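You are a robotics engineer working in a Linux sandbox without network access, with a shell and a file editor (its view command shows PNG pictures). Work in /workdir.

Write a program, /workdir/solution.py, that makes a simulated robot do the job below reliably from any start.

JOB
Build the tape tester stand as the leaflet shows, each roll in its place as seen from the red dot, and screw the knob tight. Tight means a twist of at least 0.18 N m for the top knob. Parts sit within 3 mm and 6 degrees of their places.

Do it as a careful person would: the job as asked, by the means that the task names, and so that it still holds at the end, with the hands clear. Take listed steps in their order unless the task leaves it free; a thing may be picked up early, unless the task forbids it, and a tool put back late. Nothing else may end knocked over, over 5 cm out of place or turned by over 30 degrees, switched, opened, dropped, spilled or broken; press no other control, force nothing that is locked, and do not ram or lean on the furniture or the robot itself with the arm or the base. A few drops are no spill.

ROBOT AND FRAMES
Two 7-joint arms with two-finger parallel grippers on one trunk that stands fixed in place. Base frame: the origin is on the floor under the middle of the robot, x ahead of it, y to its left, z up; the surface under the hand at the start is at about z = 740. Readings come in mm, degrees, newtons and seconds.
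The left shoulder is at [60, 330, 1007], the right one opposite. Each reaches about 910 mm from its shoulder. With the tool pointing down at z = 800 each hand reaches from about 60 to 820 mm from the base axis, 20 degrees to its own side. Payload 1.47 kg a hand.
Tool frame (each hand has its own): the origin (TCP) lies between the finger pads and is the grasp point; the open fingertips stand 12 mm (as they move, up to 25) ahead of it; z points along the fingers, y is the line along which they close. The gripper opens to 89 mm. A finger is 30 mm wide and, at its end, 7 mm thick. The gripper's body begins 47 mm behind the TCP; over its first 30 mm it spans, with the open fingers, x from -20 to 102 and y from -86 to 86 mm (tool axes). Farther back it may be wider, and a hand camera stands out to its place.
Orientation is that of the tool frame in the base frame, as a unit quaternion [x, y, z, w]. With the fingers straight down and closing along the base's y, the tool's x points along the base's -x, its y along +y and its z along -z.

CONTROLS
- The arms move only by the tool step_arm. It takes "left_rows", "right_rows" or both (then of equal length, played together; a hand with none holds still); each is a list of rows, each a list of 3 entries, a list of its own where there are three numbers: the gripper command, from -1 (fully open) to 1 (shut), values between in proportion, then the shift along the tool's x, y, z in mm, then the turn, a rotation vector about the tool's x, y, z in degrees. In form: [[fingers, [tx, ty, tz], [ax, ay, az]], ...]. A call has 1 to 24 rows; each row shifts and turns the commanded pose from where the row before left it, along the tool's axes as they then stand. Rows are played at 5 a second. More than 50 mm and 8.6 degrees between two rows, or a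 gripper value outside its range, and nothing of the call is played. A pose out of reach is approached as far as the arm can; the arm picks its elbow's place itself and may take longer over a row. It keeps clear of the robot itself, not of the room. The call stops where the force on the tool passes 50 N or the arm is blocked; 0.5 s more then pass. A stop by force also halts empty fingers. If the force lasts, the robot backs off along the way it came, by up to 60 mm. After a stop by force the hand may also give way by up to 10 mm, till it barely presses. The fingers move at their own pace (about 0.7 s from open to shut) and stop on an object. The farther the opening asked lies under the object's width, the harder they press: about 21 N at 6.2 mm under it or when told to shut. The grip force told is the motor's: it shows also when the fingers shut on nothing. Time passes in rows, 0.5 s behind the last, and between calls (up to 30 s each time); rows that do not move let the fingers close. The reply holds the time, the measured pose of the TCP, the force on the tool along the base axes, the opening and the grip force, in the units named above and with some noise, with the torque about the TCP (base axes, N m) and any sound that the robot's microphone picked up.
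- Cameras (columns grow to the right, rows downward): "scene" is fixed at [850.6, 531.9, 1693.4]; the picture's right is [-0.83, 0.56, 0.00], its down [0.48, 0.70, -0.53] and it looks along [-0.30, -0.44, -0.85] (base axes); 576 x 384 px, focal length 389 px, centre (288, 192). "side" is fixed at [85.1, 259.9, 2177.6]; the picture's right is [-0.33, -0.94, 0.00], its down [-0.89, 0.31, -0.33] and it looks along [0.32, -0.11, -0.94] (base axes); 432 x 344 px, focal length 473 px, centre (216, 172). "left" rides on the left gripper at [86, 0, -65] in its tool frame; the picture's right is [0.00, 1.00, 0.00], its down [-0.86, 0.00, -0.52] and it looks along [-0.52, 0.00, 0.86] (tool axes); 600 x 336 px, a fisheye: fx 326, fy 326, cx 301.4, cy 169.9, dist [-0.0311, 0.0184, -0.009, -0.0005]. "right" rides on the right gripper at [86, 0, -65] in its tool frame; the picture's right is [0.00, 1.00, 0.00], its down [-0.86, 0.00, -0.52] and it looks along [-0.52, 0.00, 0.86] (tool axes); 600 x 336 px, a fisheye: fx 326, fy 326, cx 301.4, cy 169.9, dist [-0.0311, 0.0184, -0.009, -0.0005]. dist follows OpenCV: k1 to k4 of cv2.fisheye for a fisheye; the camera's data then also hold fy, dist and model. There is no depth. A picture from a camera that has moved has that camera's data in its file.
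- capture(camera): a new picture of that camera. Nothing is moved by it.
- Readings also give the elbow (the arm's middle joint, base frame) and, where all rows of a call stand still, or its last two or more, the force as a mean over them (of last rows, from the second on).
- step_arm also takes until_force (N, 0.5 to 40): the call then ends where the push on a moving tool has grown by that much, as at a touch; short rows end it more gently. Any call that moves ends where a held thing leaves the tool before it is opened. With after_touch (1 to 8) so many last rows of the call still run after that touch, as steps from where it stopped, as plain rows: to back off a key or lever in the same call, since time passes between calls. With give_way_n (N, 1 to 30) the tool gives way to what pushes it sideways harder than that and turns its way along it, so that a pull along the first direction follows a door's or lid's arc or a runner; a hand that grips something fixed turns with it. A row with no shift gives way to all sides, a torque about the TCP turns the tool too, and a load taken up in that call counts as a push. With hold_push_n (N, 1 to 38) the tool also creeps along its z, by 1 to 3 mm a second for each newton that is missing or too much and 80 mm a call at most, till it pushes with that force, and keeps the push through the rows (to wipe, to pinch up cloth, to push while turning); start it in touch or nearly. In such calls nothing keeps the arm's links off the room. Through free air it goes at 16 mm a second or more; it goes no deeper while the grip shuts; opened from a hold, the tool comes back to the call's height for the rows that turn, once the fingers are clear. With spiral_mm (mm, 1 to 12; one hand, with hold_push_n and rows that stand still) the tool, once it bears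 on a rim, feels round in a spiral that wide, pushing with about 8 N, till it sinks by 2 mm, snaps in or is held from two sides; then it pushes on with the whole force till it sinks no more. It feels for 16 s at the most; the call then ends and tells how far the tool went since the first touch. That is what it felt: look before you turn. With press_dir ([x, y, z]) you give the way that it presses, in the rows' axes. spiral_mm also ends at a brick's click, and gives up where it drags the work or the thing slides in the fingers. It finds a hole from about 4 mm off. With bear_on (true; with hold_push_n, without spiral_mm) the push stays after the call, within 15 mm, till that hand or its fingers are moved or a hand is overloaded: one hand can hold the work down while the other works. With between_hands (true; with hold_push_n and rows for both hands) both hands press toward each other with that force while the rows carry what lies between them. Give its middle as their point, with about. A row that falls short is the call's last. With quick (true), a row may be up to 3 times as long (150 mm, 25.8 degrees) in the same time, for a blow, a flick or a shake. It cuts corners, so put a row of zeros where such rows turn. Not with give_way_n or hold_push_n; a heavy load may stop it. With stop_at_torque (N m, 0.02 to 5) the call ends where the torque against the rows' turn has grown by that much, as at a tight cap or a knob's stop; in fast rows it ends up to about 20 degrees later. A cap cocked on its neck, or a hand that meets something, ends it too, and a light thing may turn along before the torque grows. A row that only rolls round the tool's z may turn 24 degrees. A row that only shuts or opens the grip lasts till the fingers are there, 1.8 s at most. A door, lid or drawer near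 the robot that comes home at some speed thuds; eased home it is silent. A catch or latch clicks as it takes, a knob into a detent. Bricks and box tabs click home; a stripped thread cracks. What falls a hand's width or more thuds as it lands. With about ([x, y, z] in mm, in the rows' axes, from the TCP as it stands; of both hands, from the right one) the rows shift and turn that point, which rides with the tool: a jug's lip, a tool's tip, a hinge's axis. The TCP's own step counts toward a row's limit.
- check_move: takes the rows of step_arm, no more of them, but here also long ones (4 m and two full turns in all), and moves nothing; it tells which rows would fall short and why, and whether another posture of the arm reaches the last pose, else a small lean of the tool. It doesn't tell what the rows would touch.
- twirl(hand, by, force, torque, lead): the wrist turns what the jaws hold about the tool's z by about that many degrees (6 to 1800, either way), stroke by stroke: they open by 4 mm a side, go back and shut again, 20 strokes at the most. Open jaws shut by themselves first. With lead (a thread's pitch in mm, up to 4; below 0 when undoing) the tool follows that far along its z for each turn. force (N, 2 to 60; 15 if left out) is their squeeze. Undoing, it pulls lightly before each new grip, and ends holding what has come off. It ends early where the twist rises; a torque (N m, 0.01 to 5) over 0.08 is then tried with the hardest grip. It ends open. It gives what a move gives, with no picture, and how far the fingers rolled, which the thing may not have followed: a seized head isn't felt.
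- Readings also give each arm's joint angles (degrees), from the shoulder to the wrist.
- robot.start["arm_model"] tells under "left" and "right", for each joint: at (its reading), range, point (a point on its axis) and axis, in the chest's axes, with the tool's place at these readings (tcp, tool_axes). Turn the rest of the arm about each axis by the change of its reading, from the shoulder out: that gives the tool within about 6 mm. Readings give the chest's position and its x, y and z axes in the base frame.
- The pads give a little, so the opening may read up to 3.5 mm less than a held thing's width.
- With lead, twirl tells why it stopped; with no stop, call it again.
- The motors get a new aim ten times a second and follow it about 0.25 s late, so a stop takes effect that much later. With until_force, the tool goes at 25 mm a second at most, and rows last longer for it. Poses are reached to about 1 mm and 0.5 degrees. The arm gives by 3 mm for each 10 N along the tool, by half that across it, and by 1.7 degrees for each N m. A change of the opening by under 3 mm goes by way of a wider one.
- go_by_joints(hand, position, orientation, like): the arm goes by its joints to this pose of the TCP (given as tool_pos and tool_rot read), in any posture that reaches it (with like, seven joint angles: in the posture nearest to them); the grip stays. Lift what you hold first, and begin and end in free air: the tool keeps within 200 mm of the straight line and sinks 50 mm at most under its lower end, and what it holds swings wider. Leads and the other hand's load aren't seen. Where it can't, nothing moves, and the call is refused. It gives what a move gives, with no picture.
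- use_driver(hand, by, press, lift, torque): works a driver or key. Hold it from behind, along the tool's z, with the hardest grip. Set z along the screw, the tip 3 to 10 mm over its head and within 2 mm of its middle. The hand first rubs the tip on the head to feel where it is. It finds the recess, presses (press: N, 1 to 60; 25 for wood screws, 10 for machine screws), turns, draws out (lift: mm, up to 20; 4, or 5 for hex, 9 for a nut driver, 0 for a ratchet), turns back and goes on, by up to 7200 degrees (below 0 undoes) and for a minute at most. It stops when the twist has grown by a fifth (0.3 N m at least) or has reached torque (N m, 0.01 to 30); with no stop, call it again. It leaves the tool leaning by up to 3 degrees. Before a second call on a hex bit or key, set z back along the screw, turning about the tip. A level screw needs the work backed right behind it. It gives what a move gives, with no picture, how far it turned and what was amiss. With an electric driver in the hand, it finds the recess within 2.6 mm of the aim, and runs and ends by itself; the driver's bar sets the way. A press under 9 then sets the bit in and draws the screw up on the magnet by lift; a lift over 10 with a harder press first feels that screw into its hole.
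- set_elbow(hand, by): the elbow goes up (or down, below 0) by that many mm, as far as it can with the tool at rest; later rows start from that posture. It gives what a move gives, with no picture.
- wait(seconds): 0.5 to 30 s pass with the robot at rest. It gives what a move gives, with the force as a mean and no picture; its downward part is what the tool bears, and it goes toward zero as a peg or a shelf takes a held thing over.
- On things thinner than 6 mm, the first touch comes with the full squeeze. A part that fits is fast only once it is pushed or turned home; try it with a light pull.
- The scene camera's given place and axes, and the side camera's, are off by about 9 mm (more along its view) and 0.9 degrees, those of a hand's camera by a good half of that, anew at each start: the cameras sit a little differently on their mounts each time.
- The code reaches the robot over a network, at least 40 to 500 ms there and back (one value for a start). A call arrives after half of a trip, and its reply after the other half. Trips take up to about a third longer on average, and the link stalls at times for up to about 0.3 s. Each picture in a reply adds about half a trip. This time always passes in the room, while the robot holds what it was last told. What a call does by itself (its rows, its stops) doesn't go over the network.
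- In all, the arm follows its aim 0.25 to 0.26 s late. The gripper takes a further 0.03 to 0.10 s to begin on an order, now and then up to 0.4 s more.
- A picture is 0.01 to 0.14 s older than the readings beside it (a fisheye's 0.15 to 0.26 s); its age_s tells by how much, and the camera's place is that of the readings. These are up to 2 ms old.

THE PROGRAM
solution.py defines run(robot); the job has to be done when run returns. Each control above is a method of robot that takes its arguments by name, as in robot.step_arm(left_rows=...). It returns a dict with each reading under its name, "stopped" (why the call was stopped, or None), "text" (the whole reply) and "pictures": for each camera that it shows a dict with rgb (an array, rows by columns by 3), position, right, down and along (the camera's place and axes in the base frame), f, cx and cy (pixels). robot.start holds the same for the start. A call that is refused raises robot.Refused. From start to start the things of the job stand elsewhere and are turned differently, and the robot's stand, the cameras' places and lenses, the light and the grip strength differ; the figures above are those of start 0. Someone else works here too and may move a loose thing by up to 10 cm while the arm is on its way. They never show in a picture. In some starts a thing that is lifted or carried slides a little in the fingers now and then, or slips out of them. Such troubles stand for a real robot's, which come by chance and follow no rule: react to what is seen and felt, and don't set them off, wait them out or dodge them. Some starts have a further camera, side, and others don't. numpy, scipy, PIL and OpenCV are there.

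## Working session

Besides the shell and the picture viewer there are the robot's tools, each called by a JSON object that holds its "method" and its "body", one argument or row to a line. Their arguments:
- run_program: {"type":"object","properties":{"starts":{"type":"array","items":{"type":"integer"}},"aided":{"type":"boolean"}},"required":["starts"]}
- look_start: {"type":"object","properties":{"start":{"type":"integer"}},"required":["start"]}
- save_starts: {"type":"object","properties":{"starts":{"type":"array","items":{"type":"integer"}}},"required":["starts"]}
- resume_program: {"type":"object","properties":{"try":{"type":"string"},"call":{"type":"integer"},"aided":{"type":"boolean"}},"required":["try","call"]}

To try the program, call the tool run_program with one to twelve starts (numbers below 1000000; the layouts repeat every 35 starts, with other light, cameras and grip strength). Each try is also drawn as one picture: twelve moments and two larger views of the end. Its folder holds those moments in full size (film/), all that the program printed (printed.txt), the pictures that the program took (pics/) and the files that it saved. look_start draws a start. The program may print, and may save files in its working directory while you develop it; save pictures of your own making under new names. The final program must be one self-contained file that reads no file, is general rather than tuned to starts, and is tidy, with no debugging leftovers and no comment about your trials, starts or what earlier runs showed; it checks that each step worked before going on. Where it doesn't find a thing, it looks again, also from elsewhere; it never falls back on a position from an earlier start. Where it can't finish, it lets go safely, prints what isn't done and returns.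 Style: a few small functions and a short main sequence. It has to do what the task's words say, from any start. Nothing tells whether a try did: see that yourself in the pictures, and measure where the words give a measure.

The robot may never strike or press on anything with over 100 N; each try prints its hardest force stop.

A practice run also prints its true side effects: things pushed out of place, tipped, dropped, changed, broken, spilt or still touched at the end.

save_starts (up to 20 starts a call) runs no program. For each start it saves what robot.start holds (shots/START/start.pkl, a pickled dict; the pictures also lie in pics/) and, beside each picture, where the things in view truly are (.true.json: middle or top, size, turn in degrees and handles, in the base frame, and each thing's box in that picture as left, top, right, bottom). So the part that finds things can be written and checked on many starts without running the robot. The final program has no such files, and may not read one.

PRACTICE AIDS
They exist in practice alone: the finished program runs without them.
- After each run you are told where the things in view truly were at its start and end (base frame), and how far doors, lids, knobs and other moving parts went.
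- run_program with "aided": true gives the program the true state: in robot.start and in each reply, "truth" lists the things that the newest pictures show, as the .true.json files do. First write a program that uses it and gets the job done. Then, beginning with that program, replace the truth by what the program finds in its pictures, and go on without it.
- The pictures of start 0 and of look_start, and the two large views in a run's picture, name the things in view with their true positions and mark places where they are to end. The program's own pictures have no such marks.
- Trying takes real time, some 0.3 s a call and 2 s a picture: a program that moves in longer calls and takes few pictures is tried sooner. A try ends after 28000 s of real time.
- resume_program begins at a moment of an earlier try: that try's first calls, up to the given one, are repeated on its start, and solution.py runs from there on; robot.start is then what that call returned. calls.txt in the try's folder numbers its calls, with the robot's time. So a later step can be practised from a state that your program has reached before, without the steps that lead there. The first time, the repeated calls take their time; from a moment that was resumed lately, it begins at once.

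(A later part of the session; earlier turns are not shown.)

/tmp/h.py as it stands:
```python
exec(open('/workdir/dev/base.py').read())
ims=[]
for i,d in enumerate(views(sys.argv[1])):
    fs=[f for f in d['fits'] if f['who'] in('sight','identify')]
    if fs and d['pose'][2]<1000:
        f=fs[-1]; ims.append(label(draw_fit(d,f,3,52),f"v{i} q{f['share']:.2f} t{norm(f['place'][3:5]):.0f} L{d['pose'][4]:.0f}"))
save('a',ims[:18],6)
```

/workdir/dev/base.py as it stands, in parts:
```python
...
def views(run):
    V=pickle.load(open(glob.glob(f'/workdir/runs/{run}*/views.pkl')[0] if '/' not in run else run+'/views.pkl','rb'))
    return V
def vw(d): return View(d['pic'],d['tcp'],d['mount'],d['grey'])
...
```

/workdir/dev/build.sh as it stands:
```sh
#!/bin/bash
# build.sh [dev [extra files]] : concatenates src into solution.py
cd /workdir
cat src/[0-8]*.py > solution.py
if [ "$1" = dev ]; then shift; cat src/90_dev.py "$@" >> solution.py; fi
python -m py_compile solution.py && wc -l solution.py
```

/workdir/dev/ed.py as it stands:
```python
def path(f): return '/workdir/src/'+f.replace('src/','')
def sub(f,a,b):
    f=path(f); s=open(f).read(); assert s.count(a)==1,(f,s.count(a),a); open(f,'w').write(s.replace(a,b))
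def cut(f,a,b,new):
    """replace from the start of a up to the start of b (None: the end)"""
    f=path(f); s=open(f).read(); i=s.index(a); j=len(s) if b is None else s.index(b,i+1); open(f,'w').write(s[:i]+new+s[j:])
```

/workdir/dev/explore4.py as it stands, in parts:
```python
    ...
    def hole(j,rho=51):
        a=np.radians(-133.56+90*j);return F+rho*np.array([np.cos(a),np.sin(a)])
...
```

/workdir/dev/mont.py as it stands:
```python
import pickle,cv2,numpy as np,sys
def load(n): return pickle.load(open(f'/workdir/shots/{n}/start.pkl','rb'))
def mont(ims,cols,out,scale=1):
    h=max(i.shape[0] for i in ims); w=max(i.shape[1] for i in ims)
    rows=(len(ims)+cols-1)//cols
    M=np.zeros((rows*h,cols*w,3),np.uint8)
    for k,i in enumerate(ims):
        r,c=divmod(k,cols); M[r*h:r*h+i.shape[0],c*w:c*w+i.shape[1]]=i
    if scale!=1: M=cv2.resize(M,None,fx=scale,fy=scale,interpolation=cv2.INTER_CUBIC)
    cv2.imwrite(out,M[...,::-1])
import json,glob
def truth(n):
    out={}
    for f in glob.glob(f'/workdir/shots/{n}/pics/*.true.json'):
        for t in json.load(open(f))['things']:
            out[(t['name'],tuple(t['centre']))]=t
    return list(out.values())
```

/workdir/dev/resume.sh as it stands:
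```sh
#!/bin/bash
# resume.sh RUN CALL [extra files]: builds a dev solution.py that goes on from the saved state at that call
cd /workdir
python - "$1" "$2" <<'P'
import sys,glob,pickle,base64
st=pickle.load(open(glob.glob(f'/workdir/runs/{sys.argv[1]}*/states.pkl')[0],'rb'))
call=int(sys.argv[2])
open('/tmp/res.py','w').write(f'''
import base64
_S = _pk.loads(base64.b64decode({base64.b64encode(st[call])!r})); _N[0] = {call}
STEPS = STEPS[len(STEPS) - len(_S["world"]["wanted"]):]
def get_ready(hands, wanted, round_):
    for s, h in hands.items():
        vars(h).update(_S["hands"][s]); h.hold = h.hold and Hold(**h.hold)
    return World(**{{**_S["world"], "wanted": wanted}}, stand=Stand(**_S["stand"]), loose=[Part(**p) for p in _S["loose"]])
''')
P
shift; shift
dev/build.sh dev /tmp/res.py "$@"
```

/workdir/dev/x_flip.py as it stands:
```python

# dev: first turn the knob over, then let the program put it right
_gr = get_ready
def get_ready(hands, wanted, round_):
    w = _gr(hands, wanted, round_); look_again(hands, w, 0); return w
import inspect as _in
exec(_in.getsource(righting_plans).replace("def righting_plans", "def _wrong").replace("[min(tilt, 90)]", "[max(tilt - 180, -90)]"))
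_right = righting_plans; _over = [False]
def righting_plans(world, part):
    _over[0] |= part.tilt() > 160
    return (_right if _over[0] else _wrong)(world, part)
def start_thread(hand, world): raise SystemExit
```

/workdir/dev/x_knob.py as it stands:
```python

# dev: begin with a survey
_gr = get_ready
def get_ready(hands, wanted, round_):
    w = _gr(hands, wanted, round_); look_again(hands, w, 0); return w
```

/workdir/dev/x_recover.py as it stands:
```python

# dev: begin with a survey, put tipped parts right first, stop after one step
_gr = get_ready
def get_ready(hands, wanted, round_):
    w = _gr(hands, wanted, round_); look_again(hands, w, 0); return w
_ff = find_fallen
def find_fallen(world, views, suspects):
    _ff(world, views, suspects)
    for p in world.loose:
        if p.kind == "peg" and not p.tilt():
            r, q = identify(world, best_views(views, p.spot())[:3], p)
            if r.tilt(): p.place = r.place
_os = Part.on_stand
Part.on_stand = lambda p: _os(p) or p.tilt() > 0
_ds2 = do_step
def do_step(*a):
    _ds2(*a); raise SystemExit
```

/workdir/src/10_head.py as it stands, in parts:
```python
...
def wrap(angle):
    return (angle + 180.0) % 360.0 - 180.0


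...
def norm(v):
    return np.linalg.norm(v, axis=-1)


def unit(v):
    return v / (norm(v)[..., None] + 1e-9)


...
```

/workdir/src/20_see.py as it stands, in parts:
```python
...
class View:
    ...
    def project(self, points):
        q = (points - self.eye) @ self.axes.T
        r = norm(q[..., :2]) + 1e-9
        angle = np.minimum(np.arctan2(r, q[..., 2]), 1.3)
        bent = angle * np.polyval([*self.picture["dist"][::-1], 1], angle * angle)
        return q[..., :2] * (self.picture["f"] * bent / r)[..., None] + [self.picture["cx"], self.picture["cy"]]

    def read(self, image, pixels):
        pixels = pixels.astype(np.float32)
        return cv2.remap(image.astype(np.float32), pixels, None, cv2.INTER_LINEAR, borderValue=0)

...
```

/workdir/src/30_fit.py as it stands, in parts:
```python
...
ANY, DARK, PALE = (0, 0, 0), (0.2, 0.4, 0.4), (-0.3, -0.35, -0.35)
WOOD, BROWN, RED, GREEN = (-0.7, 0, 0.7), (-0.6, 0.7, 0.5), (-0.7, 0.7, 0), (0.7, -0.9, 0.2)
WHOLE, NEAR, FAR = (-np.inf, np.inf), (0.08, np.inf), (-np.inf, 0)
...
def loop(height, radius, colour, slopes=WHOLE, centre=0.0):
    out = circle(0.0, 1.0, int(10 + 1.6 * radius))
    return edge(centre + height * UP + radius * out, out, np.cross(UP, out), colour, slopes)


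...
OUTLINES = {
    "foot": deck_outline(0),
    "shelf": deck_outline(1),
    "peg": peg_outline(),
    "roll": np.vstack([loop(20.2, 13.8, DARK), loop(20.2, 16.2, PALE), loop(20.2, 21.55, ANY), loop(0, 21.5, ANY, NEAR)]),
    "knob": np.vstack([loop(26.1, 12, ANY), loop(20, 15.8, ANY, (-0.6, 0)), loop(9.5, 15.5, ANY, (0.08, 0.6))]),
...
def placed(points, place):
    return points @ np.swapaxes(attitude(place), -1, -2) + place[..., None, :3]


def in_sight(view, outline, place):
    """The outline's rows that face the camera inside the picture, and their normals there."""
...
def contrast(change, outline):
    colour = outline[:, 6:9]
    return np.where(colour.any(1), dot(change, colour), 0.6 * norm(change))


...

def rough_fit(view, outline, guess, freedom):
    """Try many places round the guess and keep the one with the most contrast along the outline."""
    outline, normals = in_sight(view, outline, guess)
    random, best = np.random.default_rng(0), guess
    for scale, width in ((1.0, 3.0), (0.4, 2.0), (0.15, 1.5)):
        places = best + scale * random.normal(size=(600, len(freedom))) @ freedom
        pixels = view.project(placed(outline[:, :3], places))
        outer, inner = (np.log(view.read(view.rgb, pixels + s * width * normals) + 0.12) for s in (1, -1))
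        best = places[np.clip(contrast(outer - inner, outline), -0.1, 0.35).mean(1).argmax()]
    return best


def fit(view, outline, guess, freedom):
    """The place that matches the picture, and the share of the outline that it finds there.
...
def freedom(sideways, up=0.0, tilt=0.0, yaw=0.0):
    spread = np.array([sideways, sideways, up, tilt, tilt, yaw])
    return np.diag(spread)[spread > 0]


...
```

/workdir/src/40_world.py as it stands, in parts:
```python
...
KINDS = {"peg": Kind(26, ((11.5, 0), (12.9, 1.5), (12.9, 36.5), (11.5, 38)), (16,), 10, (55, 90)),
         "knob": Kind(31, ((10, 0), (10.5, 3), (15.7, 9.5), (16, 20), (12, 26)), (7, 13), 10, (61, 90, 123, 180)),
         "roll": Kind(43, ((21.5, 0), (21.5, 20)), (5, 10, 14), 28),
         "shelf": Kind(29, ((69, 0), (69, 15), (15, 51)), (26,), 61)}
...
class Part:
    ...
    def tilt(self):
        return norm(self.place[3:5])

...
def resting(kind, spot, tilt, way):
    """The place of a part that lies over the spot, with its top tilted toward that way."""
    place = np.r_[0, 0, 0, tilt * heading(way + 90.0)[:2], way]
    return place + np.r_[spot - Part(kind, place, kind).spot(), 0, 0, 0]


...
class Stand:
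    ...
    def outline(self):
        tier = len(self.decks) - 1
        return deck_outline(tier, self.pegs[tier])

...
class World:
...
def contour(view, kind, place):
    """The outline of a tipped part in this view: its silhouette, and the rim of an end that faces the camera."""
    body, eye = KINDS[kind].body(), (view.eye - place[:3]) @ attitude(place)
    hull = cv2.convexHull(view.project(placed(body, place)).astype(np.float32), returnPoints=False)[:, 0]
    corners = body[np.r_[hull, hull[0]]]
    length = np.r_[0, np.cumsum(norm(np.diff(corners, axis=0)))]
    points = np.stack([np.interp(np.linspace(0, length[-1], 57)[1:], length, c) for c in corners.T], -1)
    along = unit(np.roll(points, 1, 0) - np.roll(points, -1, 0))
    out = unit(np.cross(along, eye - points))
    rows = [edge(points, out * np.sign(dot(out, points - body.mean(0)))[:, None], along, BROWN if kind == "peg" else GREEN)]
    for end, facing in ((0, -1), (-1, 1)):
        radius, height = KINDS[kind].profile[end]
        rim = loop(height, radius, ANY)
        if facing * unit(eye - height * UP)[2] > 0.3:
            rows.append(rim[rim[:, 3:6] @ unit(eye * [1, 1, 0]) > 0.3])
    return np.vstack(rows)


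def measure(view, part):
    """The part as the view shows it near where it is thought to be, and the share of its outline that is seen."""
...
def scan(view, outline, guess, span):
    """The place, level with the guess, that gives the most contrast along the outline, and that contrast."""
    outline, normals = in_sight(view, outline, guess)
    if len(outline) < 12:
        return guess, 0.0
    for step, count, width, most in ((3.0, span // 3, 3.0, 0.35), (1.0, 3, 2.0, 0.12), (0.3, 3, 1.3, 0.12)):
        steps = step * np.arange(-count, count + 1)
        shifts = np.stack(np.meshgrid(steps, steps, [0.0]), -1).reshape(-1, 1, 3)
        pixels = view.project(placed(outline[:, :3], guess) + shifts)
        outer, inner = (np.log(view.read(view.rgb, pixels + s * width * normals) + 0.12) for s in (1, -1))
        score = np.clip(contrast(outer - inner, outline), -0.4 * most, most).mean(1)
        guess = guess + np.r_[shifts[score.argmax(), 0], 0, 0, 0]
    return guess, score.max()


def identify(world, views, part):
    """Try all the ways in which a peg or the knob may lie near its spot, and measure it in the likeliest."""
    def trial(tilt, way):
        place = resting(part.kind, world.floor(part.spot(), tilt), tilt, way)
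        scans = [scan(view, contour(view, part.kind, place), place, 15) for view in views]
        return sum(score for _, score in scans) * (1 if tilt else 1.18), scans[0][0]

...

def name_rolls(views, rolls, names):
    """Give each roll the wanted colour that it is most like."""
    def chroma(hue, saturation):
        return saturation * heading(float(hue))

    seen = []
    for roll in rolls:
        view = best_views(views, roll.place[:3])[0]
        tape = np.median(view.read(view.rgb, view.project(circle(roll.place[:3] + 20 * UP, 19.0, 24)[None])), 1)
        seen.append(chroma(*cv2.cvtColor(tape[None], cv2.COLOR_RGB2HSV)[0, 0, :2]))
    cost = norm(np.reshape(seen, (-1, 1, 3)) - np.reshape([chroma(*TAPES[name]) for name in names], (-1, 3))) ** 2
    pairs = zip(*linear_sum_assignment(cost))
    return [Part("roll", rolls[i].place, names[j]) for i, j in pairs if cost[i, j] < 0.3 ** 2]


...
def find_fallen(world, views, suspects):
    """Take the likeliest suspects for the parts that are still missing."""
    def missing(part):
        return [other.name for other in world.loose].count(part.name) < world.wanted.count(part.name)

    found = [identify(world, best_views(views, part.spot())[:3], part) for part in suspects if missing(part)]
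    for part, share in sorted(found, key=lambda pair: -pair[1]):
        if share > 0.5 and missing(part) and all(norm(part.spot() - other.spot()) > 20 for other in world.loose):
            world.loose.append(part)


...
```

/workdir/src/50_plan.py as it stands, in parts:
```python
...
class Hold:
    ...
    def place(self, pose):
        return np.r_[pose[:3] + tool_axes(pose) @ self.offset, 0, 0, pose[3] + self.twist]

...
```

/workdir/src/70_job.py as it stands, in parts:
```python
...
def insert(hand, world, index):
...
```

View /workdir/view/a.png

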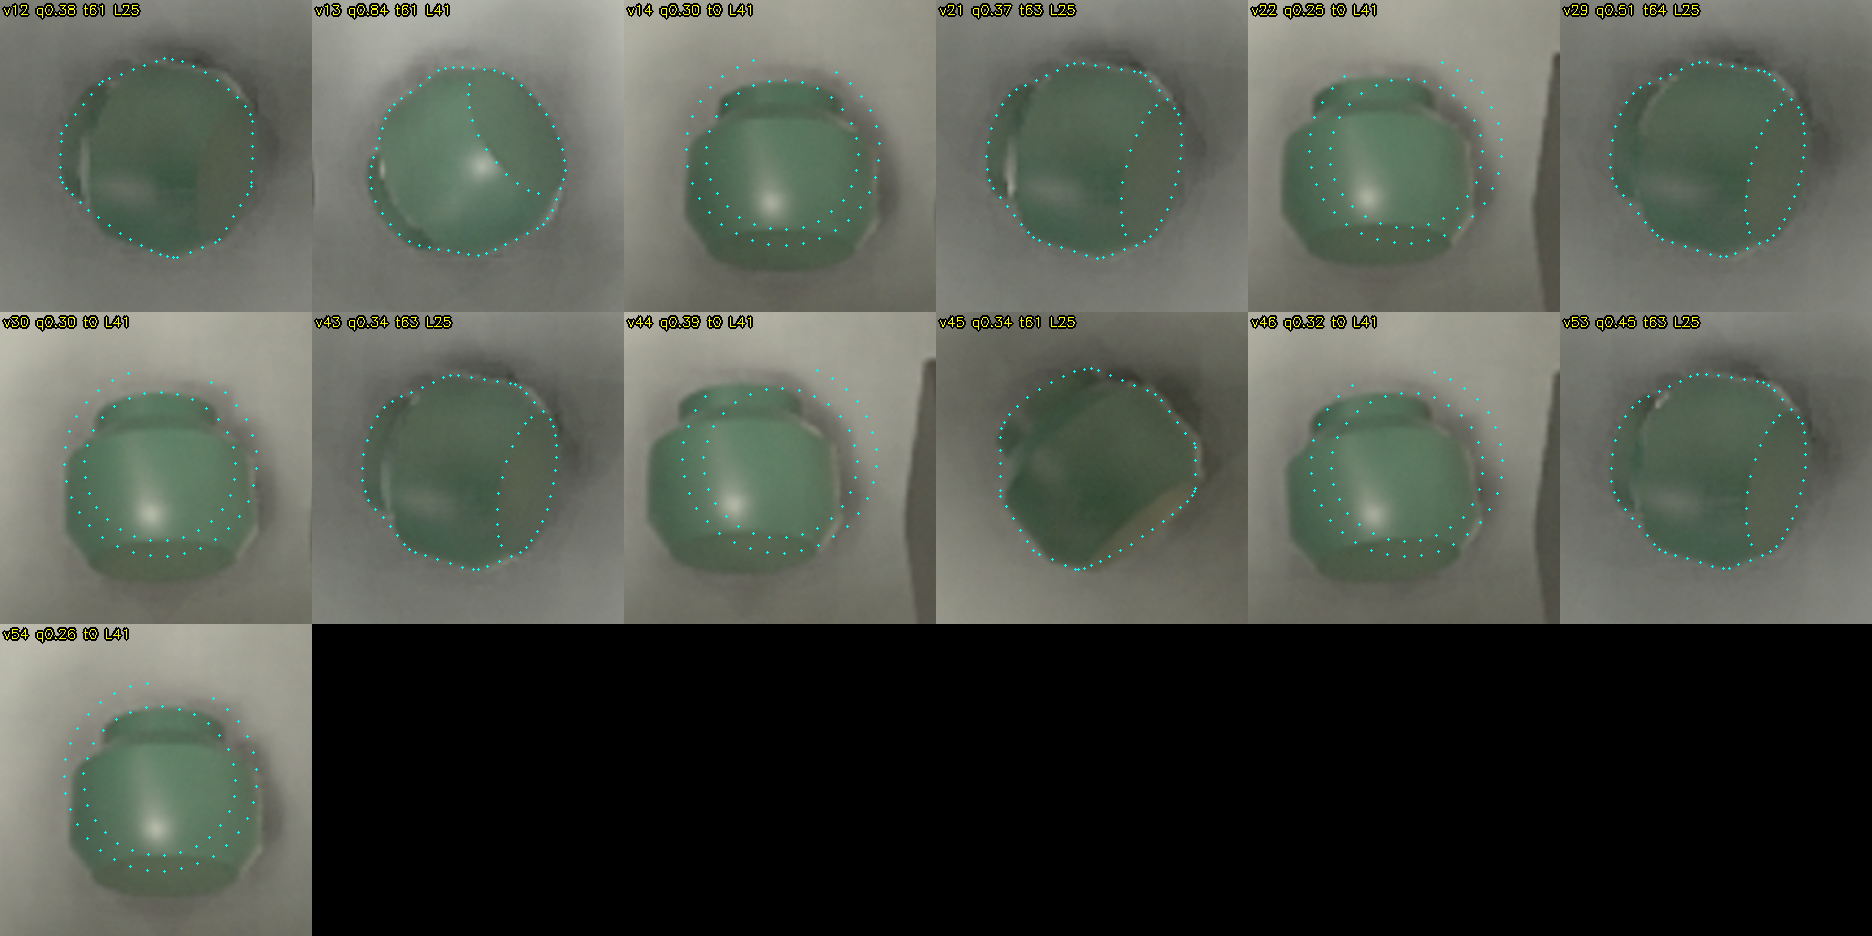

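```bash
cd /workdir; cat > /tmp/d.py <<'E'
exec(open('/workdir/dev/base.py').read())
from multiprocessing import Pool
items=[]
for run in sorted(glob.glob('/workdir/runs/019_*')+glob.glob('/workdir/runs/02[0145]_*')):
    for i,d in enumerate(views(run)):
        for f in d['fits'][:1]:
            if f['who']!='sight' or d['pose'][2]<805: continue
            tipped=norm(f['place'][:2]-[755,62])<15 and '12' in run[-2:] and (run[14:17]!='020' or i>110)
            if tipped or len(f['outline'])==len(OUTLINES['knob']): items.append((run[15:],i,d,np.r_[753,58,740] if tipped else f['guess'][:3],tipped))
def one(a):
    run,i,d,spot,tipped=a; v=vw(d); H=[]
    for t,way in [(0,0),*product(KINDS['knob'].rests[:3],range(0,360,12)),(180,0)]:
        pl=resting('knob',spot,t,way); o=contour(v,'knob',pl); pl,s=scan(v,o,pl,9)
        oo,n=in_sight(v,o,pl); px=v.project(placed(oo[:,:3],pl))
        st=np.arange(-6,6.1,0.5); L=np.log(v.read(v.rgb,px+st[:,None,None]*n)+0.12)
        H.append(dict(t=t,way=way,s=s,L=L.astype(np.float32),o=oo,pl=pl))
    for h in sorted(H,key=lambda h:-h['s'])[:8]+[H[0]]:
        h['q']=fit(v,contour(v,'knob',h['pl']),h['pl'],freedom(0.5))[1]
    return run,i,tipped,H
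with Pool(2) as p: R=p.map(one,items)
pickle.dump(R,open('/tmp/knob.pkl','wb')); print(len(R),sum(r[2] for r in R))
E
python /tmp/d.py; cat > /tmp/d2.py <<'E'
exec(open('/workdir/dev/base.py').read())
R=pickle.load(open('/tmp/knob.pkl','rb'))
def prof(h,w): 
    L=h['L']; return np.stack([contrast(L[k+w]-L[k-w],h['o']) for k in range(w,25-w)])
def ev(name,f):
    upm=[];tm=[];wr=[]
    for run,i,tipped,H in R:
        s=np.array([f(h) for h in H])
        if tipped:
            good=np.array([h['t']==61 and abs(wrap(h['way']-245))<20 for h in H]); tm.append(s[good].max()/s[0]); wr.append(s[good].max()/s[~good].max())
        else: upm.append(s[1:-1].max()/s[0])
    print(f"{name:14s} upright: worst rival {np.sort(upm)[-3:]} | tipped/upright {np.sort(tm)[:3]} | right/wrong {np.sort(wr)[:4]}")
ev('now',lambda h:h['s'])
for w in (1,2,3):
  for clip in (0.12,0.35,9):
    ev(f'w{w} c{clip}',lambda h:np.clip(prof(h,w)[12-w],-clip,clip).mean())
for w in (2,3):
  for eps in (0.01,0.04):
    def f(h):
        p=prof(h,w); return (p[12-w]/(abs(p).max(0)+eps)).mean()
    ev(f'rel w{w} e{eps}',f)
    def g(h):
        p=prof(h,w); return (np.maximum(p[12-w]/(abs(p).max(0)+eps),0)**2).mean()
    ev(f'rel2 w{w} e{eps}',g)
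ev('s*q',lambda h:h['s']*h.get('q',0))
ev('s2*q',lambda h:h['s']**2*h.get('q',0))
E
python /tmp/d2.py
```

```text
46 18
now            upright: worst rival [1.02 1.03 1.07] | tipped/upright [1.1  1.11 1.13] | right/wrong [0.99 1.02 1.02 1.02]
w1 c0.12       upright: worst rival [0.97 0.98 1.02] | tipped/upright [1.19 1.22 1.23] | right/wrong [0.98 1.03 1.04 1.05]
w1 c0.35       upright: worst rival [0.97 0.98 1.02] | tipped/upright [1.19 1.22 1.27] | right/wrong [0.98 1.03 1.04 1.05]
w1 c9          upright: worst rival [0.97 0.98 1.02] | tipped/upright [1.19 1.22 1.27] | right/wrong [0.98 1.03 1.04 1.05]
w2 c0.12       upright: worst rival [1.   1.   1.01] | tipped/upright [1.11 1.13 1.18] | right/wrong [1.01 1.02 1.03 1.05]
w2 c0.35       upright: worst rival [0.99 0.99 1.  ] | tipped/upright [1.16 1.19 1.23] | right/wrong [1.01 1.01 1.02 1.03]
w2 c9          upright: worst rival [0.99 0.99 1.  ] | tipped/upright [1.16 1.19 1.23] | right/wrong [1.01 1.01 1.02 1.03]
w3 c0.12       upright: worst rival [1.03 1.03 1.08] | tipped/upright [1.09 1.12 1.13] | right/wrong [1.   1.   1.01 1.02]
w3 c0.35       upright: worst rival [1.01 1.02 1.04] | tipped/upright [1.13 1.14 1.16] | right/wrong [1.01 1.01 1.02 1.02]
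w3 c9          upright: worst rival [1.01 1.02 1.04] | tipped/upright [1.13 1.14 1.17] | right/wrong [1.01 1.01 1.02 1.02]
rel w2 e0.01   upright: worst rival [1.03 1.03 1.06] | tipped/upright [1.2  1.23 1.24] | right/wrong [1.   1.01 1.01 1.02]
rel2 w2 e0.01  upright: worst rival [1.04 1.07 1.1 ] | tipped/upright [1.35 1.36 1.38] | right/wrong [0.98 0.98 1.   1.01]
rel w2 e0.04   upright: worst rival [1.   1.02 1.05] | tipped/upright [1.22 1.23 1.23] | right/wrong [1.   1.01 1.02 1.02]
rel2 w2 e0.04  upright: worst rival [0.99 1.01 1.03] | tipped/upright [1.35 1.36 1.37] | right/wrong [0.98 0.99 1.02 1.02]
rel w3 e0.01   upright: worst rival [1.   1.   1.03] | tipped/upright [1.13 1.18 1.19] | right/wrong [1.   1.01 1.01 1.02]
rel2 w3 e0.01  upright: worst rival [0.99 1.03 1.03] | tipped/upright [1.26 1.27 1.3 ] | right/wrong [1.01 1.01 1.02 1.02]
rel w3 e0.04   upright: worst rival [1.   1.01 1.02] | tipped/upright [1.16 1.18 1.19] | right/wrong [1.   1.01 1.01 1.02]
rel2 w3 e0.04  upright: worst rival [0.97 0.98 1.01] | tipped/upright [1.26 1.28 1.31] | right/wrong [1.02 1.02 1.02 1.02]
s*q            upright: worst rival [0.95 1.05 1.08] | tipped/upright [1.46 1.51 1.55] | right/wrong [0.79 0.93 1.   1.02]
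s2*q           upright: worst rival [0.95 1.09 1.09] | tipped/upright [1.62 1.7  1.78] | right/wrong [0.78 0.99 1.04 1.07]
```

```bash
cd /workdir; python - <<'E'
import sys; sys.path.insert(0,'/workdir/dev')
from ed import *
f='src/40_world.py'
sub(f,'for step, count, width, most in ((3.0, span // 3, 3.0, 0.35), (1.0, 3, 2.0, 0.12), (0.3, 3, 1.3, 0.12)):','for step, count, width in ((3.0, span // 3, 3.0), (1.0, 3, 1.8), (0.3, 3, 0.9)):')
sub(f,'''        pixels = view.project(placed(outline[:, :3], guess) + shifts)
        outer, inner = (np.log(view.read(view.rgb, pixels + s * width * normals) + 0.12) for s in (1, -1))
        score = np.clip(contrast(outer - inner, outline), -0.4 * most, most).mean(1)
''','''        score = sharpness(view, outline, normals, placed(outline[:, :3], guess) + shifts, width)
''')
sub(f,'(1 if tilt else 1.18)','(1 if tilt else 1.08)')
sub(f,'if share > 0.5 and missing(part)','if share > 0.33 and missing(part)')
f='src/30_fit.py'
sub(f,'''def rough_fit(''','''def sharpness(view, outline, normals, points, width):
    """The mean contrast across the outline, for each set of its points."""
    pixels = view.project(points)
    outer, inner = (np.log(view.read(view.rgb, pixels + s * width * normals) + 0.12) for s in (1, -1))
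    return np.clip(contrast(outer - inner, outline), -0.1, 0.35).mean(1)


def rough_fit(''')
sub(f,'''        pixels = view.project(placed(outline[:, :3], places))
        outer, inner = (np.log(view.read(view.rgb, pixels + s * width * normals) + 0.12) for s in (1, -1))
        best = places[np.clip(contrast(outer - inner, outline), -0.1, 0.35).mean(1).argmax()]''','''        best = places[sharpness(view, outline, normals, placed(outline[:, :3], places), width).argmax()]''')
E
cat > /tmp/d3.py <<'E'
exec(open('/tmp/d.py').read().split('def one')[0])
class W:
    def __init__(s,z): s.z=z
    def floor(s,p,t=0): return np.r_[p[:2],s.z]
def one(a):
    global GREEN
    run,i,d,spot,tipped=a; v=vw(d); out=[]
    for k in (1,1.6):
        GREEN=tuple(k*np.array((0.7,-0.9,0.2)))
        p,q=identify(W(spot[2]),[v],Part('knob',np.r_[spot,0,0,0],'knob')); out.append((round(p.tilt()),round(p.place[5]),round(q,2)))
    return run,i,tipped,out
with Pool(2) as p:
    for run,i,t,o in p.map(one,items):
        if t or any(x[0] for x in o): print(run,i,t,[tuple(map(float,x)) for x in o])
E
python /tmp/d3.py
```

```text
20_start12 115 True [(63.0, 243.0, 0.43), (62.0, 245.0, 0.72)]
20_start12 122 True [(63.0, 244.0, 0.42), (61.0, 245.0, 0.75)]
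20_start12 135 True [(63.0, 245.0, 0.42), (62.0, 246.0, 0.75)]
20_start12 142 True [(64.0, 244.0, 0.54), (59.0, 121.0, 0.61)]
20_start7 133 False [(0.0, 0.0, 0.57), (181.0, 72.0, 0.68)]
21_start27 101 False [(0.0, 0.0, 0.58), (184.0, 46.0, 0.76)]
24_start12 6 True [(62.0, 245.0, 0.88), (62.0, 245.0, 0.9)]
25_start12 12 True [(63.0, 247.0, 0.36), (91.0, 133.0, 0.59)]
25_start12 13 True [(62.0, 246.0, 0.87), (62.0, 246.0, 0.9)]
25_start12 14 True [(0.0, 0.0, 0.3), (62.0, 245.0, 0.82)]
25_start12 21 True [(63.0, 244.0, 0.36), (63.0, 244.0, 0.7)]
25_start12 22 True [(62.0, 245.0, 0.79), (61.0, 245.0, 0.93)]
25_start12 29 True [(64.0, 243.0, 0.51), (62.0, 245.0, 0.67)]
25_start12 30 True [(61.0, 246.0, 0.85), (61.0, 246.0, 0.9)]
25_start12 43 True [(63.0, 244.0, 0.33), (62.0, 245.0, 0.69)]
25_start12 44 True [(59.0, 248.0, 0.82), (59.0, 247.0, 0.88)]
25_start12 45 True [(61.0, 238.0, 0.34), (62.0, 238.0, 0.61)]
25_start12 46 True [(62.0, 245.0, 0.75), (59.0, 247.0, 0.95)]
25_start12 53 True [(63.0, 245.0, 0.48), (62.0, 121.0, 0.61)]
25_start12 54 True [(60.0, 246.0, 0.77), (60.0, 246.0, 0.86)]
```

```bash
cd /workdir; python - <<'E'
import sys; sys.path.insert(0,'/workdir/dev')
from ed import *
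f='src/40_world.py'
sub(f,'((3.0, span // 3, 3.0), (1.0, 3, 1.8), (0.3, 3, 0.9))','((3.0, span // 3, 5.0), (1.0, 3, 2.0), (0.3, 3, 0.9))')
E
sed -i 's/for k in (1,1.6)/for k in (1,1.25)/' /tmp/d3.py; python /tmp/d3.py; dev/resume.sh 020_start12 549 dev/x_flip.py
```

```text
20_start12 115 True [(63.0, 243.0, 0.43), (62.0, 244.0, 0.67)]
20_start12 122 True [(63.0, 244.0, 0.42), (63.0, 244.0, 0.67)]
20_start12 135 True [(63.0, 245.0, 0.42), (62.0, 246.0, 0.61)]
20_start12 142 True [(64.0, 244.0, 0.54), (63.0, 245.0, 0.67)]
24_start12 6 True [(62.0, 245.0, 0.88), (62.0, 245.0, 0.9)]
25_start12 12 True [(63.0, 247.0, 0.36), (91.0, 133.0, 0.48)]
25_start12 13 True [(62.0, 246.0, 0.87), (62.0, 246.0, 0.9)]
25_start12 14 True [(0.0, 0.0, 0.3), (62.0, 245.0, 0.82)]
25_start12 21 True [(63.0, 244.0, 0.36), (63.0, 244.0, 0.57)]
25_start12 22 True [(62.0, 245.0, 0.79), (61.0, 245.0, 0.91)]
25_start12 29 True [(64.0, 243.0, 0.51), (64.0, 244.0, 0.64)]
25_start12 30 True [(61.0, 246.0, 0.85), (61.0, 246.0, 0.9)]
25_start12 43 True [(63.0, 244.0, 0.33), (63.0, 245.0, 0.61)]
25_start12 44 True [(59.0, 248.0, 0.82), (59.0, 248.0, 0.88)]
25_start12 45 True [(61.0, 238.0, 0.34), (61.0, 245.0, 0.52)]
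25_start12 46 True [(62.0, 245.0, 0.75), (59.0, 245.0, 0.93)]
25_start12 53 True [(63.0, 245.0, 0.48), (62.0, 245.0, 0.61)]
25_start12 54 True [(60.0, 246.0, 0.77), (60.0, 246.0, 0.82)]
1466 solution.py
```

```bash
cd /workdir; python - <<'E'
import sys; sys.path.insert(0,'/workdir/dev')
from ed import *
f='src/40_world.py'
sub('src/30_fit.py','(0.7, -0.9, 0.2)','(0.9, -1.15, 0.25)')
cut(f,'        return sum(score for _, score in scans)','def name_rolls','''        return sum(score for _, score in scans), replace(part, place=scans[0][0])

    upright = trial(0, 0)
    tipped = max((trial(*rest) for rest in product(KINDS[part.kind].rests, range(0, 360, 12))), key=lambda t: t[0])
    seen, share = measure(views[0], upright[1])
    return (seen, share) if share > 0.42 and 1.08 * upright[0] > tipped[0] else measure(views[0], tipped[1])


''')
E
dev/resume.sh 020_start12 549 dev/x_flip.py
```

```text
1468 solution.py
```

{"method": "resume_program", "body": {
  "try": "020_start12",
  "call": 549
}}

```text
start 12: the program ran to its end; ended at 1216 s after 93 calls; force stops 0; side effects: stand knob is still touched; picture: runs/026_start12/film.png
truly, at the start (base frame, mm): tester stand foot middle [469.0, 187.0, 817.0], turned -126.0 degrees; wooden peg middle [653.0, 523.0, 759.0], turned 146.0 degrees; red tester roll middle [725.0, -195.0, 754.0], turned 46.0 degrees; wooden peg middle [375.0, 373.0, 759.0], turned -117.0 degrees; yellow tester roll middle [440.0, -107.0, 750.0], turned 80.0 degrees; wooden peg middle [680.0, 89.0, 759.0], turned 26.0 degrees; green tester roll middle [703.0, -79.0, 754.0], turned 82.0 degrees; wooden peg middle [578.0, 404.0, 763.0], turned -162.0 degrees; blue tester roll middle [575.0, -355.0, 750.0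], turned 43.0 degrees; round shelf middle [697.0, 226.0, 765.0], turned -82.0 degrees; wooden peg middle [500.0, 550.0, 759.0], turned 62.0 degrees; pink tester roll middle [458.0, 25.0, 750.0], turned 66.0 degrees; wooden peg middle [632.0, 425.0, 763.0], turned -56.0 degrees; orange tester roll middle [534.0, 34.0, 750.0], turned -14.0 degrees; wooden peg middle [555.0, 542.0, 759.0], turned 32.0 degrees; teal tester roll middle [546.0, -217.0, 754.0], turned -93.0 degrees
truly, at the end (base frame, mm): tester stand foot middle [469.0, 187.0, 817.0], turned -126.0 degrees; wooden peg middle [519.0, 196.0, 773.0], turned 46.0 degrees; red tester roll middle [461.0, 236.0, 774.0], turned 25.0 degrees; wooden peg middle [477.0, 144.0, 858.0], turned -97.0 degrees; yellow tester roll middle [420.0, 179.0, 774.0], turned 120.0 degrees; wooden peg middle [478.0, 137.0, 773.0], turned 129.0 degrees; green tester roll middle [478.0, 138.0, 774.0], turned 173.0 degrees; wooden peg middle [462.0, 231.0, 858.0], turned 167.0 degrees; blue tester roll middle [519.0, 196.0, 774.0], turned -128.0 degrees; round shelf middle [469.0, 187.0, 859.0], turned -36.0 degrees; wooden peg middle [513.0, 194.0, 858.0], turned 99.0 degrees; pink tester roll middle [462.0, 231.0, 859.0], turned 72.0 degrees; wooden peg middle [419.0, 179.0, 773.0], turned -55.0 degrees; orange tester roll middle [426.0, 180.0, 859.0], turned -24.0 degrees; wooden peg middle [460.0, 237.0, 773.0], turned -7.0 degrees; teal tester roll middle [477.0, 143.0, 859.0], turned -73.0 degrees
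trouble: the hand met something on its way up
```

```bash
cd /workdir; grep -E "^STOCK|^STEP|^TROUB|^VIA|^TIPP|sight|TOUCH" runs/026_start12/log.txt | cut -c1-150 | head -44; python /tmp/h.py 026
```

```text
TROUBLE the hand met something on its way up
STOCK [803.   94.5 740. ] 0.0 [('knob', 756, 59, 740)]
STEP knob 0 round 0 call 573
VIA left [754.  60. 776. 340.  25.] tip_by 0 knob [756.  59. 740.] 0
   fit v6 sight [752.   56.4 740.    0.    0.    0. ] d [-4.22 -2.66  0.    0.    0.    0.  ] q 0.37
TIPPED knob [753.  59. 740.] 63 245 0.58
VIA right [751.  55. 776. 425.  41.] tip_by 0 knob [753.  59. 740.] 63
   fit v7 sight [758.2  68.2 748.3  53.5 -24.5 244.4] d [ 0.32 -1.07 -1.18 -3.87  2.   -0.58] q 0.82
TIPPED knob [754.  58. 740.] 58 246 0.89
   fit v8 sight [758.1  68.3 748.1  52.7 -24.3 245.6] d [ 0.03  0.11 -0.04 -0.36 -0.25 -0.31] q 0.84
#600 1121.6 r step {'until_force': 3} at [415.5  20.5 775.1 -10.   40.9] e [ 0.7 -0.4 11.3] w 31.9/28.2 F [0.6, 0.7, 0.6] TOUCH 
   fit v9 sight [421.2  18.6 740.    0.    0.  170.3] d [ 0.53 -1.04  0.    0.    0.    0.  ] q 0.26
TIPPED knob [419.  18. 740.] 61 172 0.77
VIA right [437.  15. 774. 172.  57.] tip_by -90 knob [419.  18. 740.] 61
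   fit v10 sight [431.1  17.3 749.2  -8.8 -60.4 171.7] d [ 0.99  0.87  0.05 -0.04 -0.18 -0.01] q 0.81
TIPPED knob [420.  19. 740.] 61 171 0.82
   fit v11 sight [431.4  17.  748.9 -10.  -59.2 170.5] d [ 0.32 -0.27 -0.32 -0.86  1.24 -0.96] q 0.88
#628 1189.3 r step {'until_force': 3} at [437.5  26.7 776.8  20.2 -32.8] e [-0.9  0.  13.1] w 31.8/27.3 F [-0.5, -0.7, 1.1] TOUCH 
   fit v12 sight [427.7  25.3 740.    0.    0.   18.8] d [8.44 5.26 0.   0.   0.   0.  ] q 0.57
   fit v13 sight [427.9  24.6 740.    0.    0.    0. ] d [ 0.16 -0.62  0.    0.    0.    0.  ] q 0.45
```

View /workdir/view/a.png

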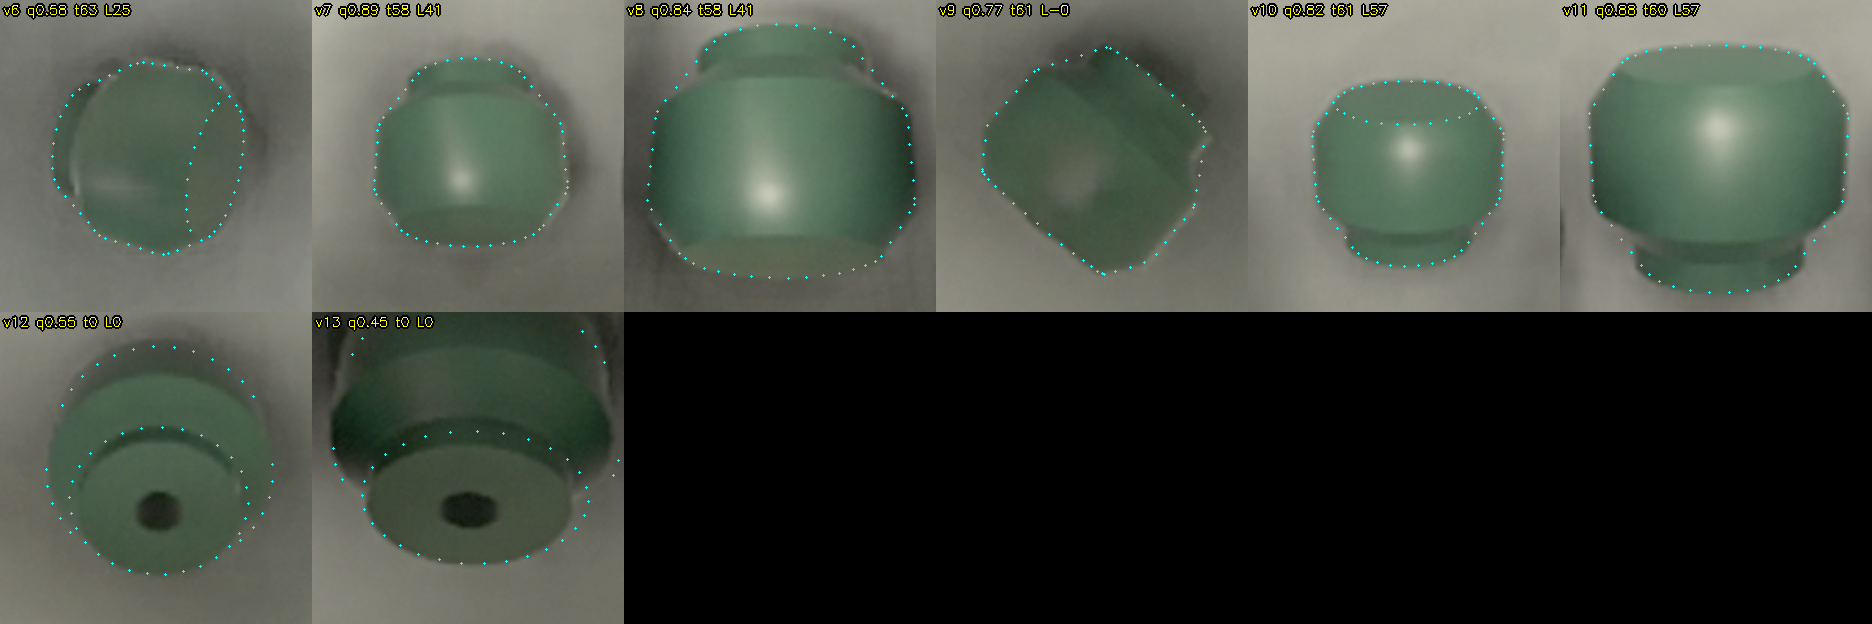

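```bash
cd /workdir; python - <<'E'
import sys; sys.path.insert(0,'/workdir/dev')
from ed import *
f='src/40_world.py'
sub(f,'''            rows.append(rim[rim[:, 3:6] @ unit(eye * [1, 1, 0]) > 0.3])
''','''            rows.append(rim[rim[:, 3:6] @ unit(eye * [1, 1, 0]) > 0.3])
            rows += [THREAD] * (kind == "knob" and end == 0)
''')
sub('src/30_fit.py','''BOSS =''','''THREAD = loop(0, 3, DARK)
BOSS =''')
E
sed -i 's/for k in (1,1.25)/for k in (1.28,)/' /tmp/d3.py; sed -i "s/02\[0145\]_/02[01456]_/" /tmp/d.py; python /tmp/d3.py | grep -v "(6[0-4].0, 24[2-8]\|(5[89].0, 24[2-8]"; dev/resume.sh 020_start12 549 dev/x_flip.py
```

```text
25_start12 12 True [(91.0, 132.0, 0.48)]
25_start12 53 True [(61.0, 121.0, 0.52)]
26_start12 6 True [(124.0, 29.0, 0.43)]
26_start12 9 False [(61.0, 172.0, 0.77)]
26_start12 12 False [(185.0, 8.0, 0.68)]
1470 solution.py
```

{"method": "resume_program", "body": {
  "try": "020_start12",
  "call": 549
}}

```text
start 12: the program ran to its end; ended at 1351 s after 149 calls; force stops 0; side effects: stand knob is still touched; picture: runs/027_start12/film.png
truly, at the start (base frame, mm): tester stand foot middle [469.0, 187.0, 817.0], turned -126.0 degrees; wooden peg middle [653.0, 523.0, 759.0], turned 146.0 degrees; red tester roll middle [725.0, -195.0, 754.0], turned 46.0 degrees; wooden peg middle [375.0, 373.0, 759.0], turned -117.0 degrees; yellow tester roll middle [440.0, -107.0, 750.0], turned 80.0 degrees; wooden peg middle [680.0, 89.0, 759.0], turned 26.0 degrees; green tester roll middle [703.0, -79.0, 754.0], turned 82.0 degrees; wooden peg middle [578.0, 404.0, 763.0], turned -162.0 degrees; blue tester roll middle [575.0, -355.0, 750.0], turned 43.0 degrees; round shelf middle [697.0, 226.0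, 765.0], turned -82.0 degrees; wooden peg middle [500.0, 550.0, 759.0], turned 62.0 degrees; pink tester roll middle [458.0, 25.0, 750.0], turned 66.0 degrees; wooden peg middle [632.0, 425.0, 763.0], turned -56.0 degrees; orange tester roll middle [534.0, 34.0, 750.0], turned -14.0 degrees; wooden peg middle [555.0, 542.0, 759.0], turned 32.0 degrees; teal tester roll middle [546.0, -217.0, 754.0], turned -93.0 degrees
truly, at the end (base frame, mm): tester stand foot middle [469.0, 187.0, 817.0], turned -126.0 degrees; wooden peg middle [519.0, 196.0, 773.0], turned 46.0 degrees; red tester roll middle [461.0, 236.0, 774.0], turned 25.0 degrees; wooden peg middle [477.0, 144.0, 858.0], turned -97.0 degrees; yellow tester roll middle [420.0, 179.0, 774.0], turned 120.0 degrees; wooden peg middle [478.0, 137.0, 773.0], turned 129.0 degrees; green tester roll middle [478.0, 138.0, 774.0], turned 173.0 degrees; wooden peg middle [462.0, 231.0, 858.0], turned 167.0 degrees; blue tester roll middle [519.0, 196.0, 774.0], turned -128.0 degrees; round shelf middle [469.0, 187.0, 859.0], turned -36.0 degrees; wooden peg middle [513.0, 194.0, 858.0], turned 99.0 degrees; pink tester roll middle [462.0, 231.0, 859.0], turned 72.0 degrees; wooden peg middle [419.0, 179.0, 773.0], turned -55.0 degrees; orange tester roll middle [426.0, 180.0, 859.0], turned -24.0 degrees; wooden peg middle [460.0, 237.0, 773.0], turned -7.0 degrees; teal tester roll middle [477.0, 143.0, 859.0], turned -73.0 degrees
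trouble: the hand met something on its way up
```

```bash
cd /workdir; grep -E "^STOCK|^STEP|^TROUB|^VIA|^TIPP|TOUCH" runs/027_start12/log.txt | cut -c1-130 | head -44; python /tmp/h.py 027
```

```text
TROUBLE the hand met something on its way up
STOCK [804.5  94.5 740. ] 0.0 [('knob', 757, 60, 740)]
STEP knob 0 round 0 call 573
VIA left [754.  61. 776. 340.  25.] tip_by 0 knob [757.  60. 740.] 0
TIPPED knob [753.  58. 740.] 63 245 0.61
VIA right [751.  54. 776. 425.  41.] tip_by 0 knob [753.  58. 740.] 63
TIPPED knob [753.  58. 740.] 62 245 0.82
#600 1121.5 r step {'until_force': 3} at [415.5  20.5 775.2 -10.   40.9] e [ 0.4 -0.4 11.4] w 32.0/28.3 F [0.1, -1.0, 0.1] TOUCH 
TIPPED knob [419.  18. 740.] 61 172 0.75
VIA right [437.  16. 774. 172.  57.] tip_by -90 knob [419.  18. 740.] 61
TIPPED knob [420.  19. 740.] 61 172 0.87
#628 1189.5 r step {'until_force': 3} at [437.8  27.2 776.9  20.1 -32.8] e [-0.1  0.7 13.6] w 31.2/27.4 F [0.0, -0.1, -0.2] TOUCH 
TIPPED knob [433.  24. 740.] 180 158 0.59
VIA right [419.  30. 774. 338.  57.] tip_by -90 knob [433.  24. 740.] 180
TIPPED knob [434.  25. 740.] 181 77 0.85
#655 1254.4 r step {'until_force': 3} at [437.5  30.2 770.8  29.7 -33. ] e [-0.3 -0.1 12.5] w 31.5/28.0 F [0.7, -0.2, 0.4] TOUCH 
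TIPPED knob [419.  18. 740.] 92 210 0.68
VIA left [403.   8. 774. 390.  57.] tip_by -90 knob [419.  18. 740.] 92
TIPPED knob [420.  18. 740.] 96 210 0.88
#684 1325.3 l step {'until_force': 3} at [433.5   8.4 771.1 -39.8 -32.9] e [-0.1 -0.2 10.1] w 31.1/27.7 F [-0.9, -0.1, 1.0] TOUCH 
```

View /workdir/view/a.png

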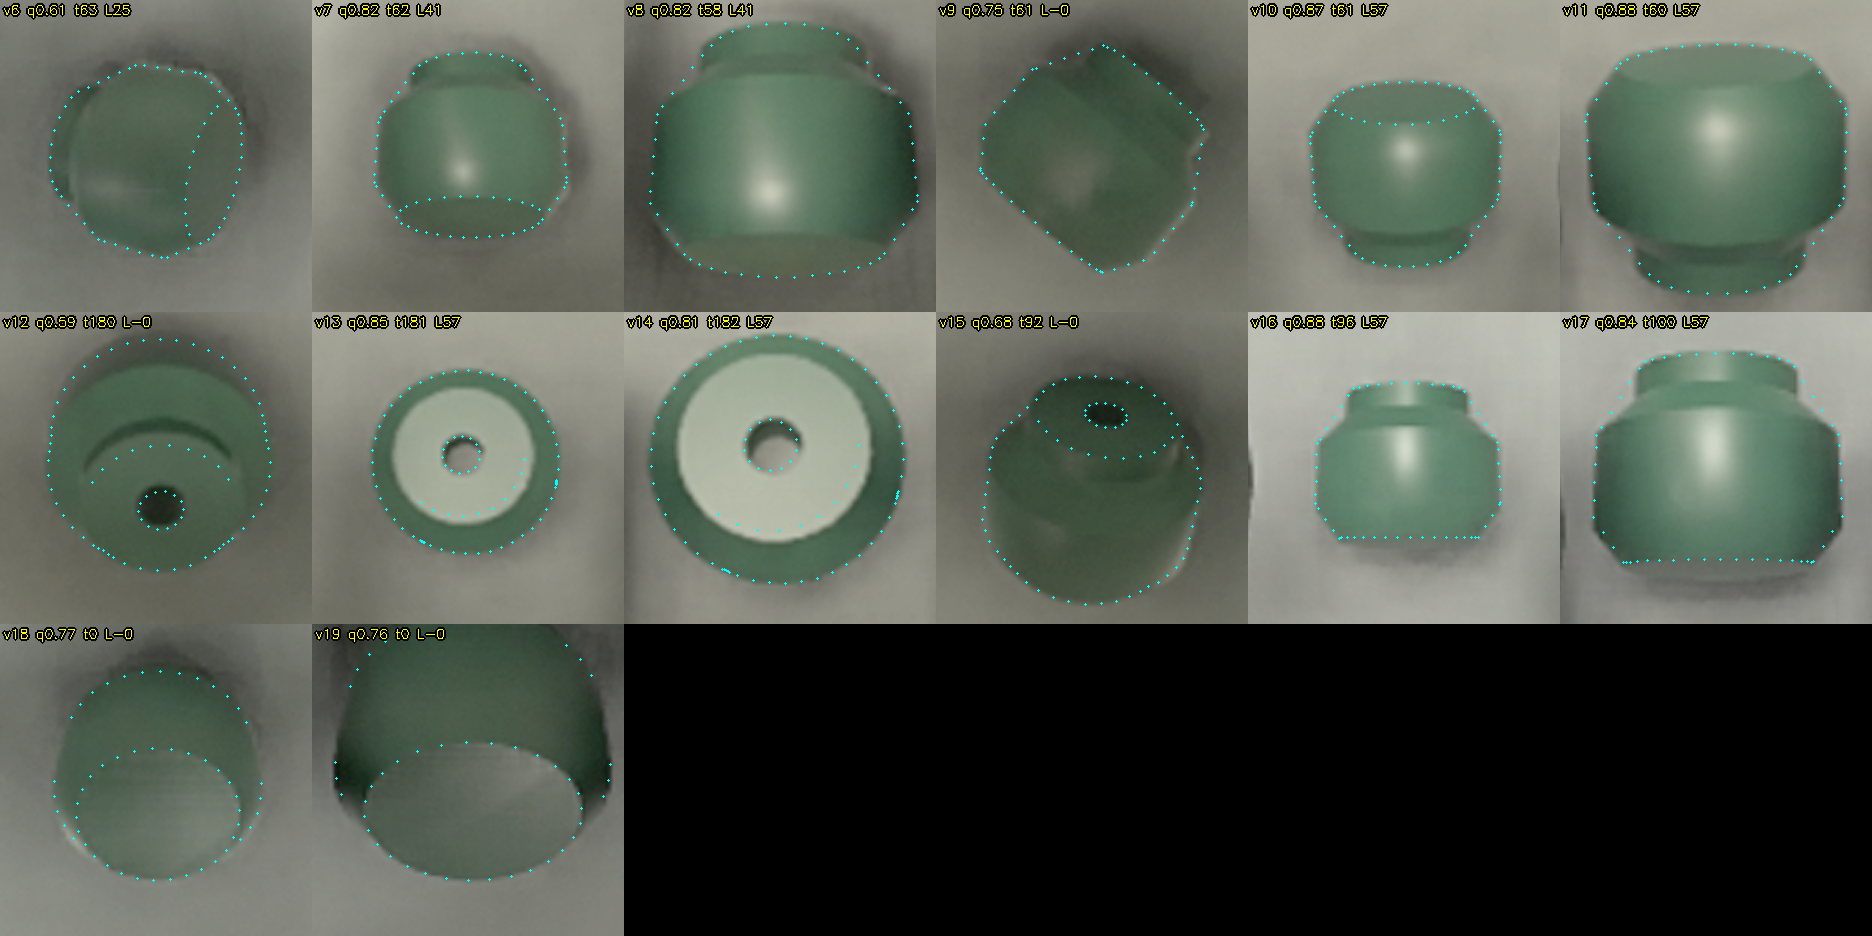

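```bash
cd /workdir; dev/build.sh dev; rm -rf /tmp/src_v028; cp -r src /tmp/src_v028
```

```text
1450 solution.py
```

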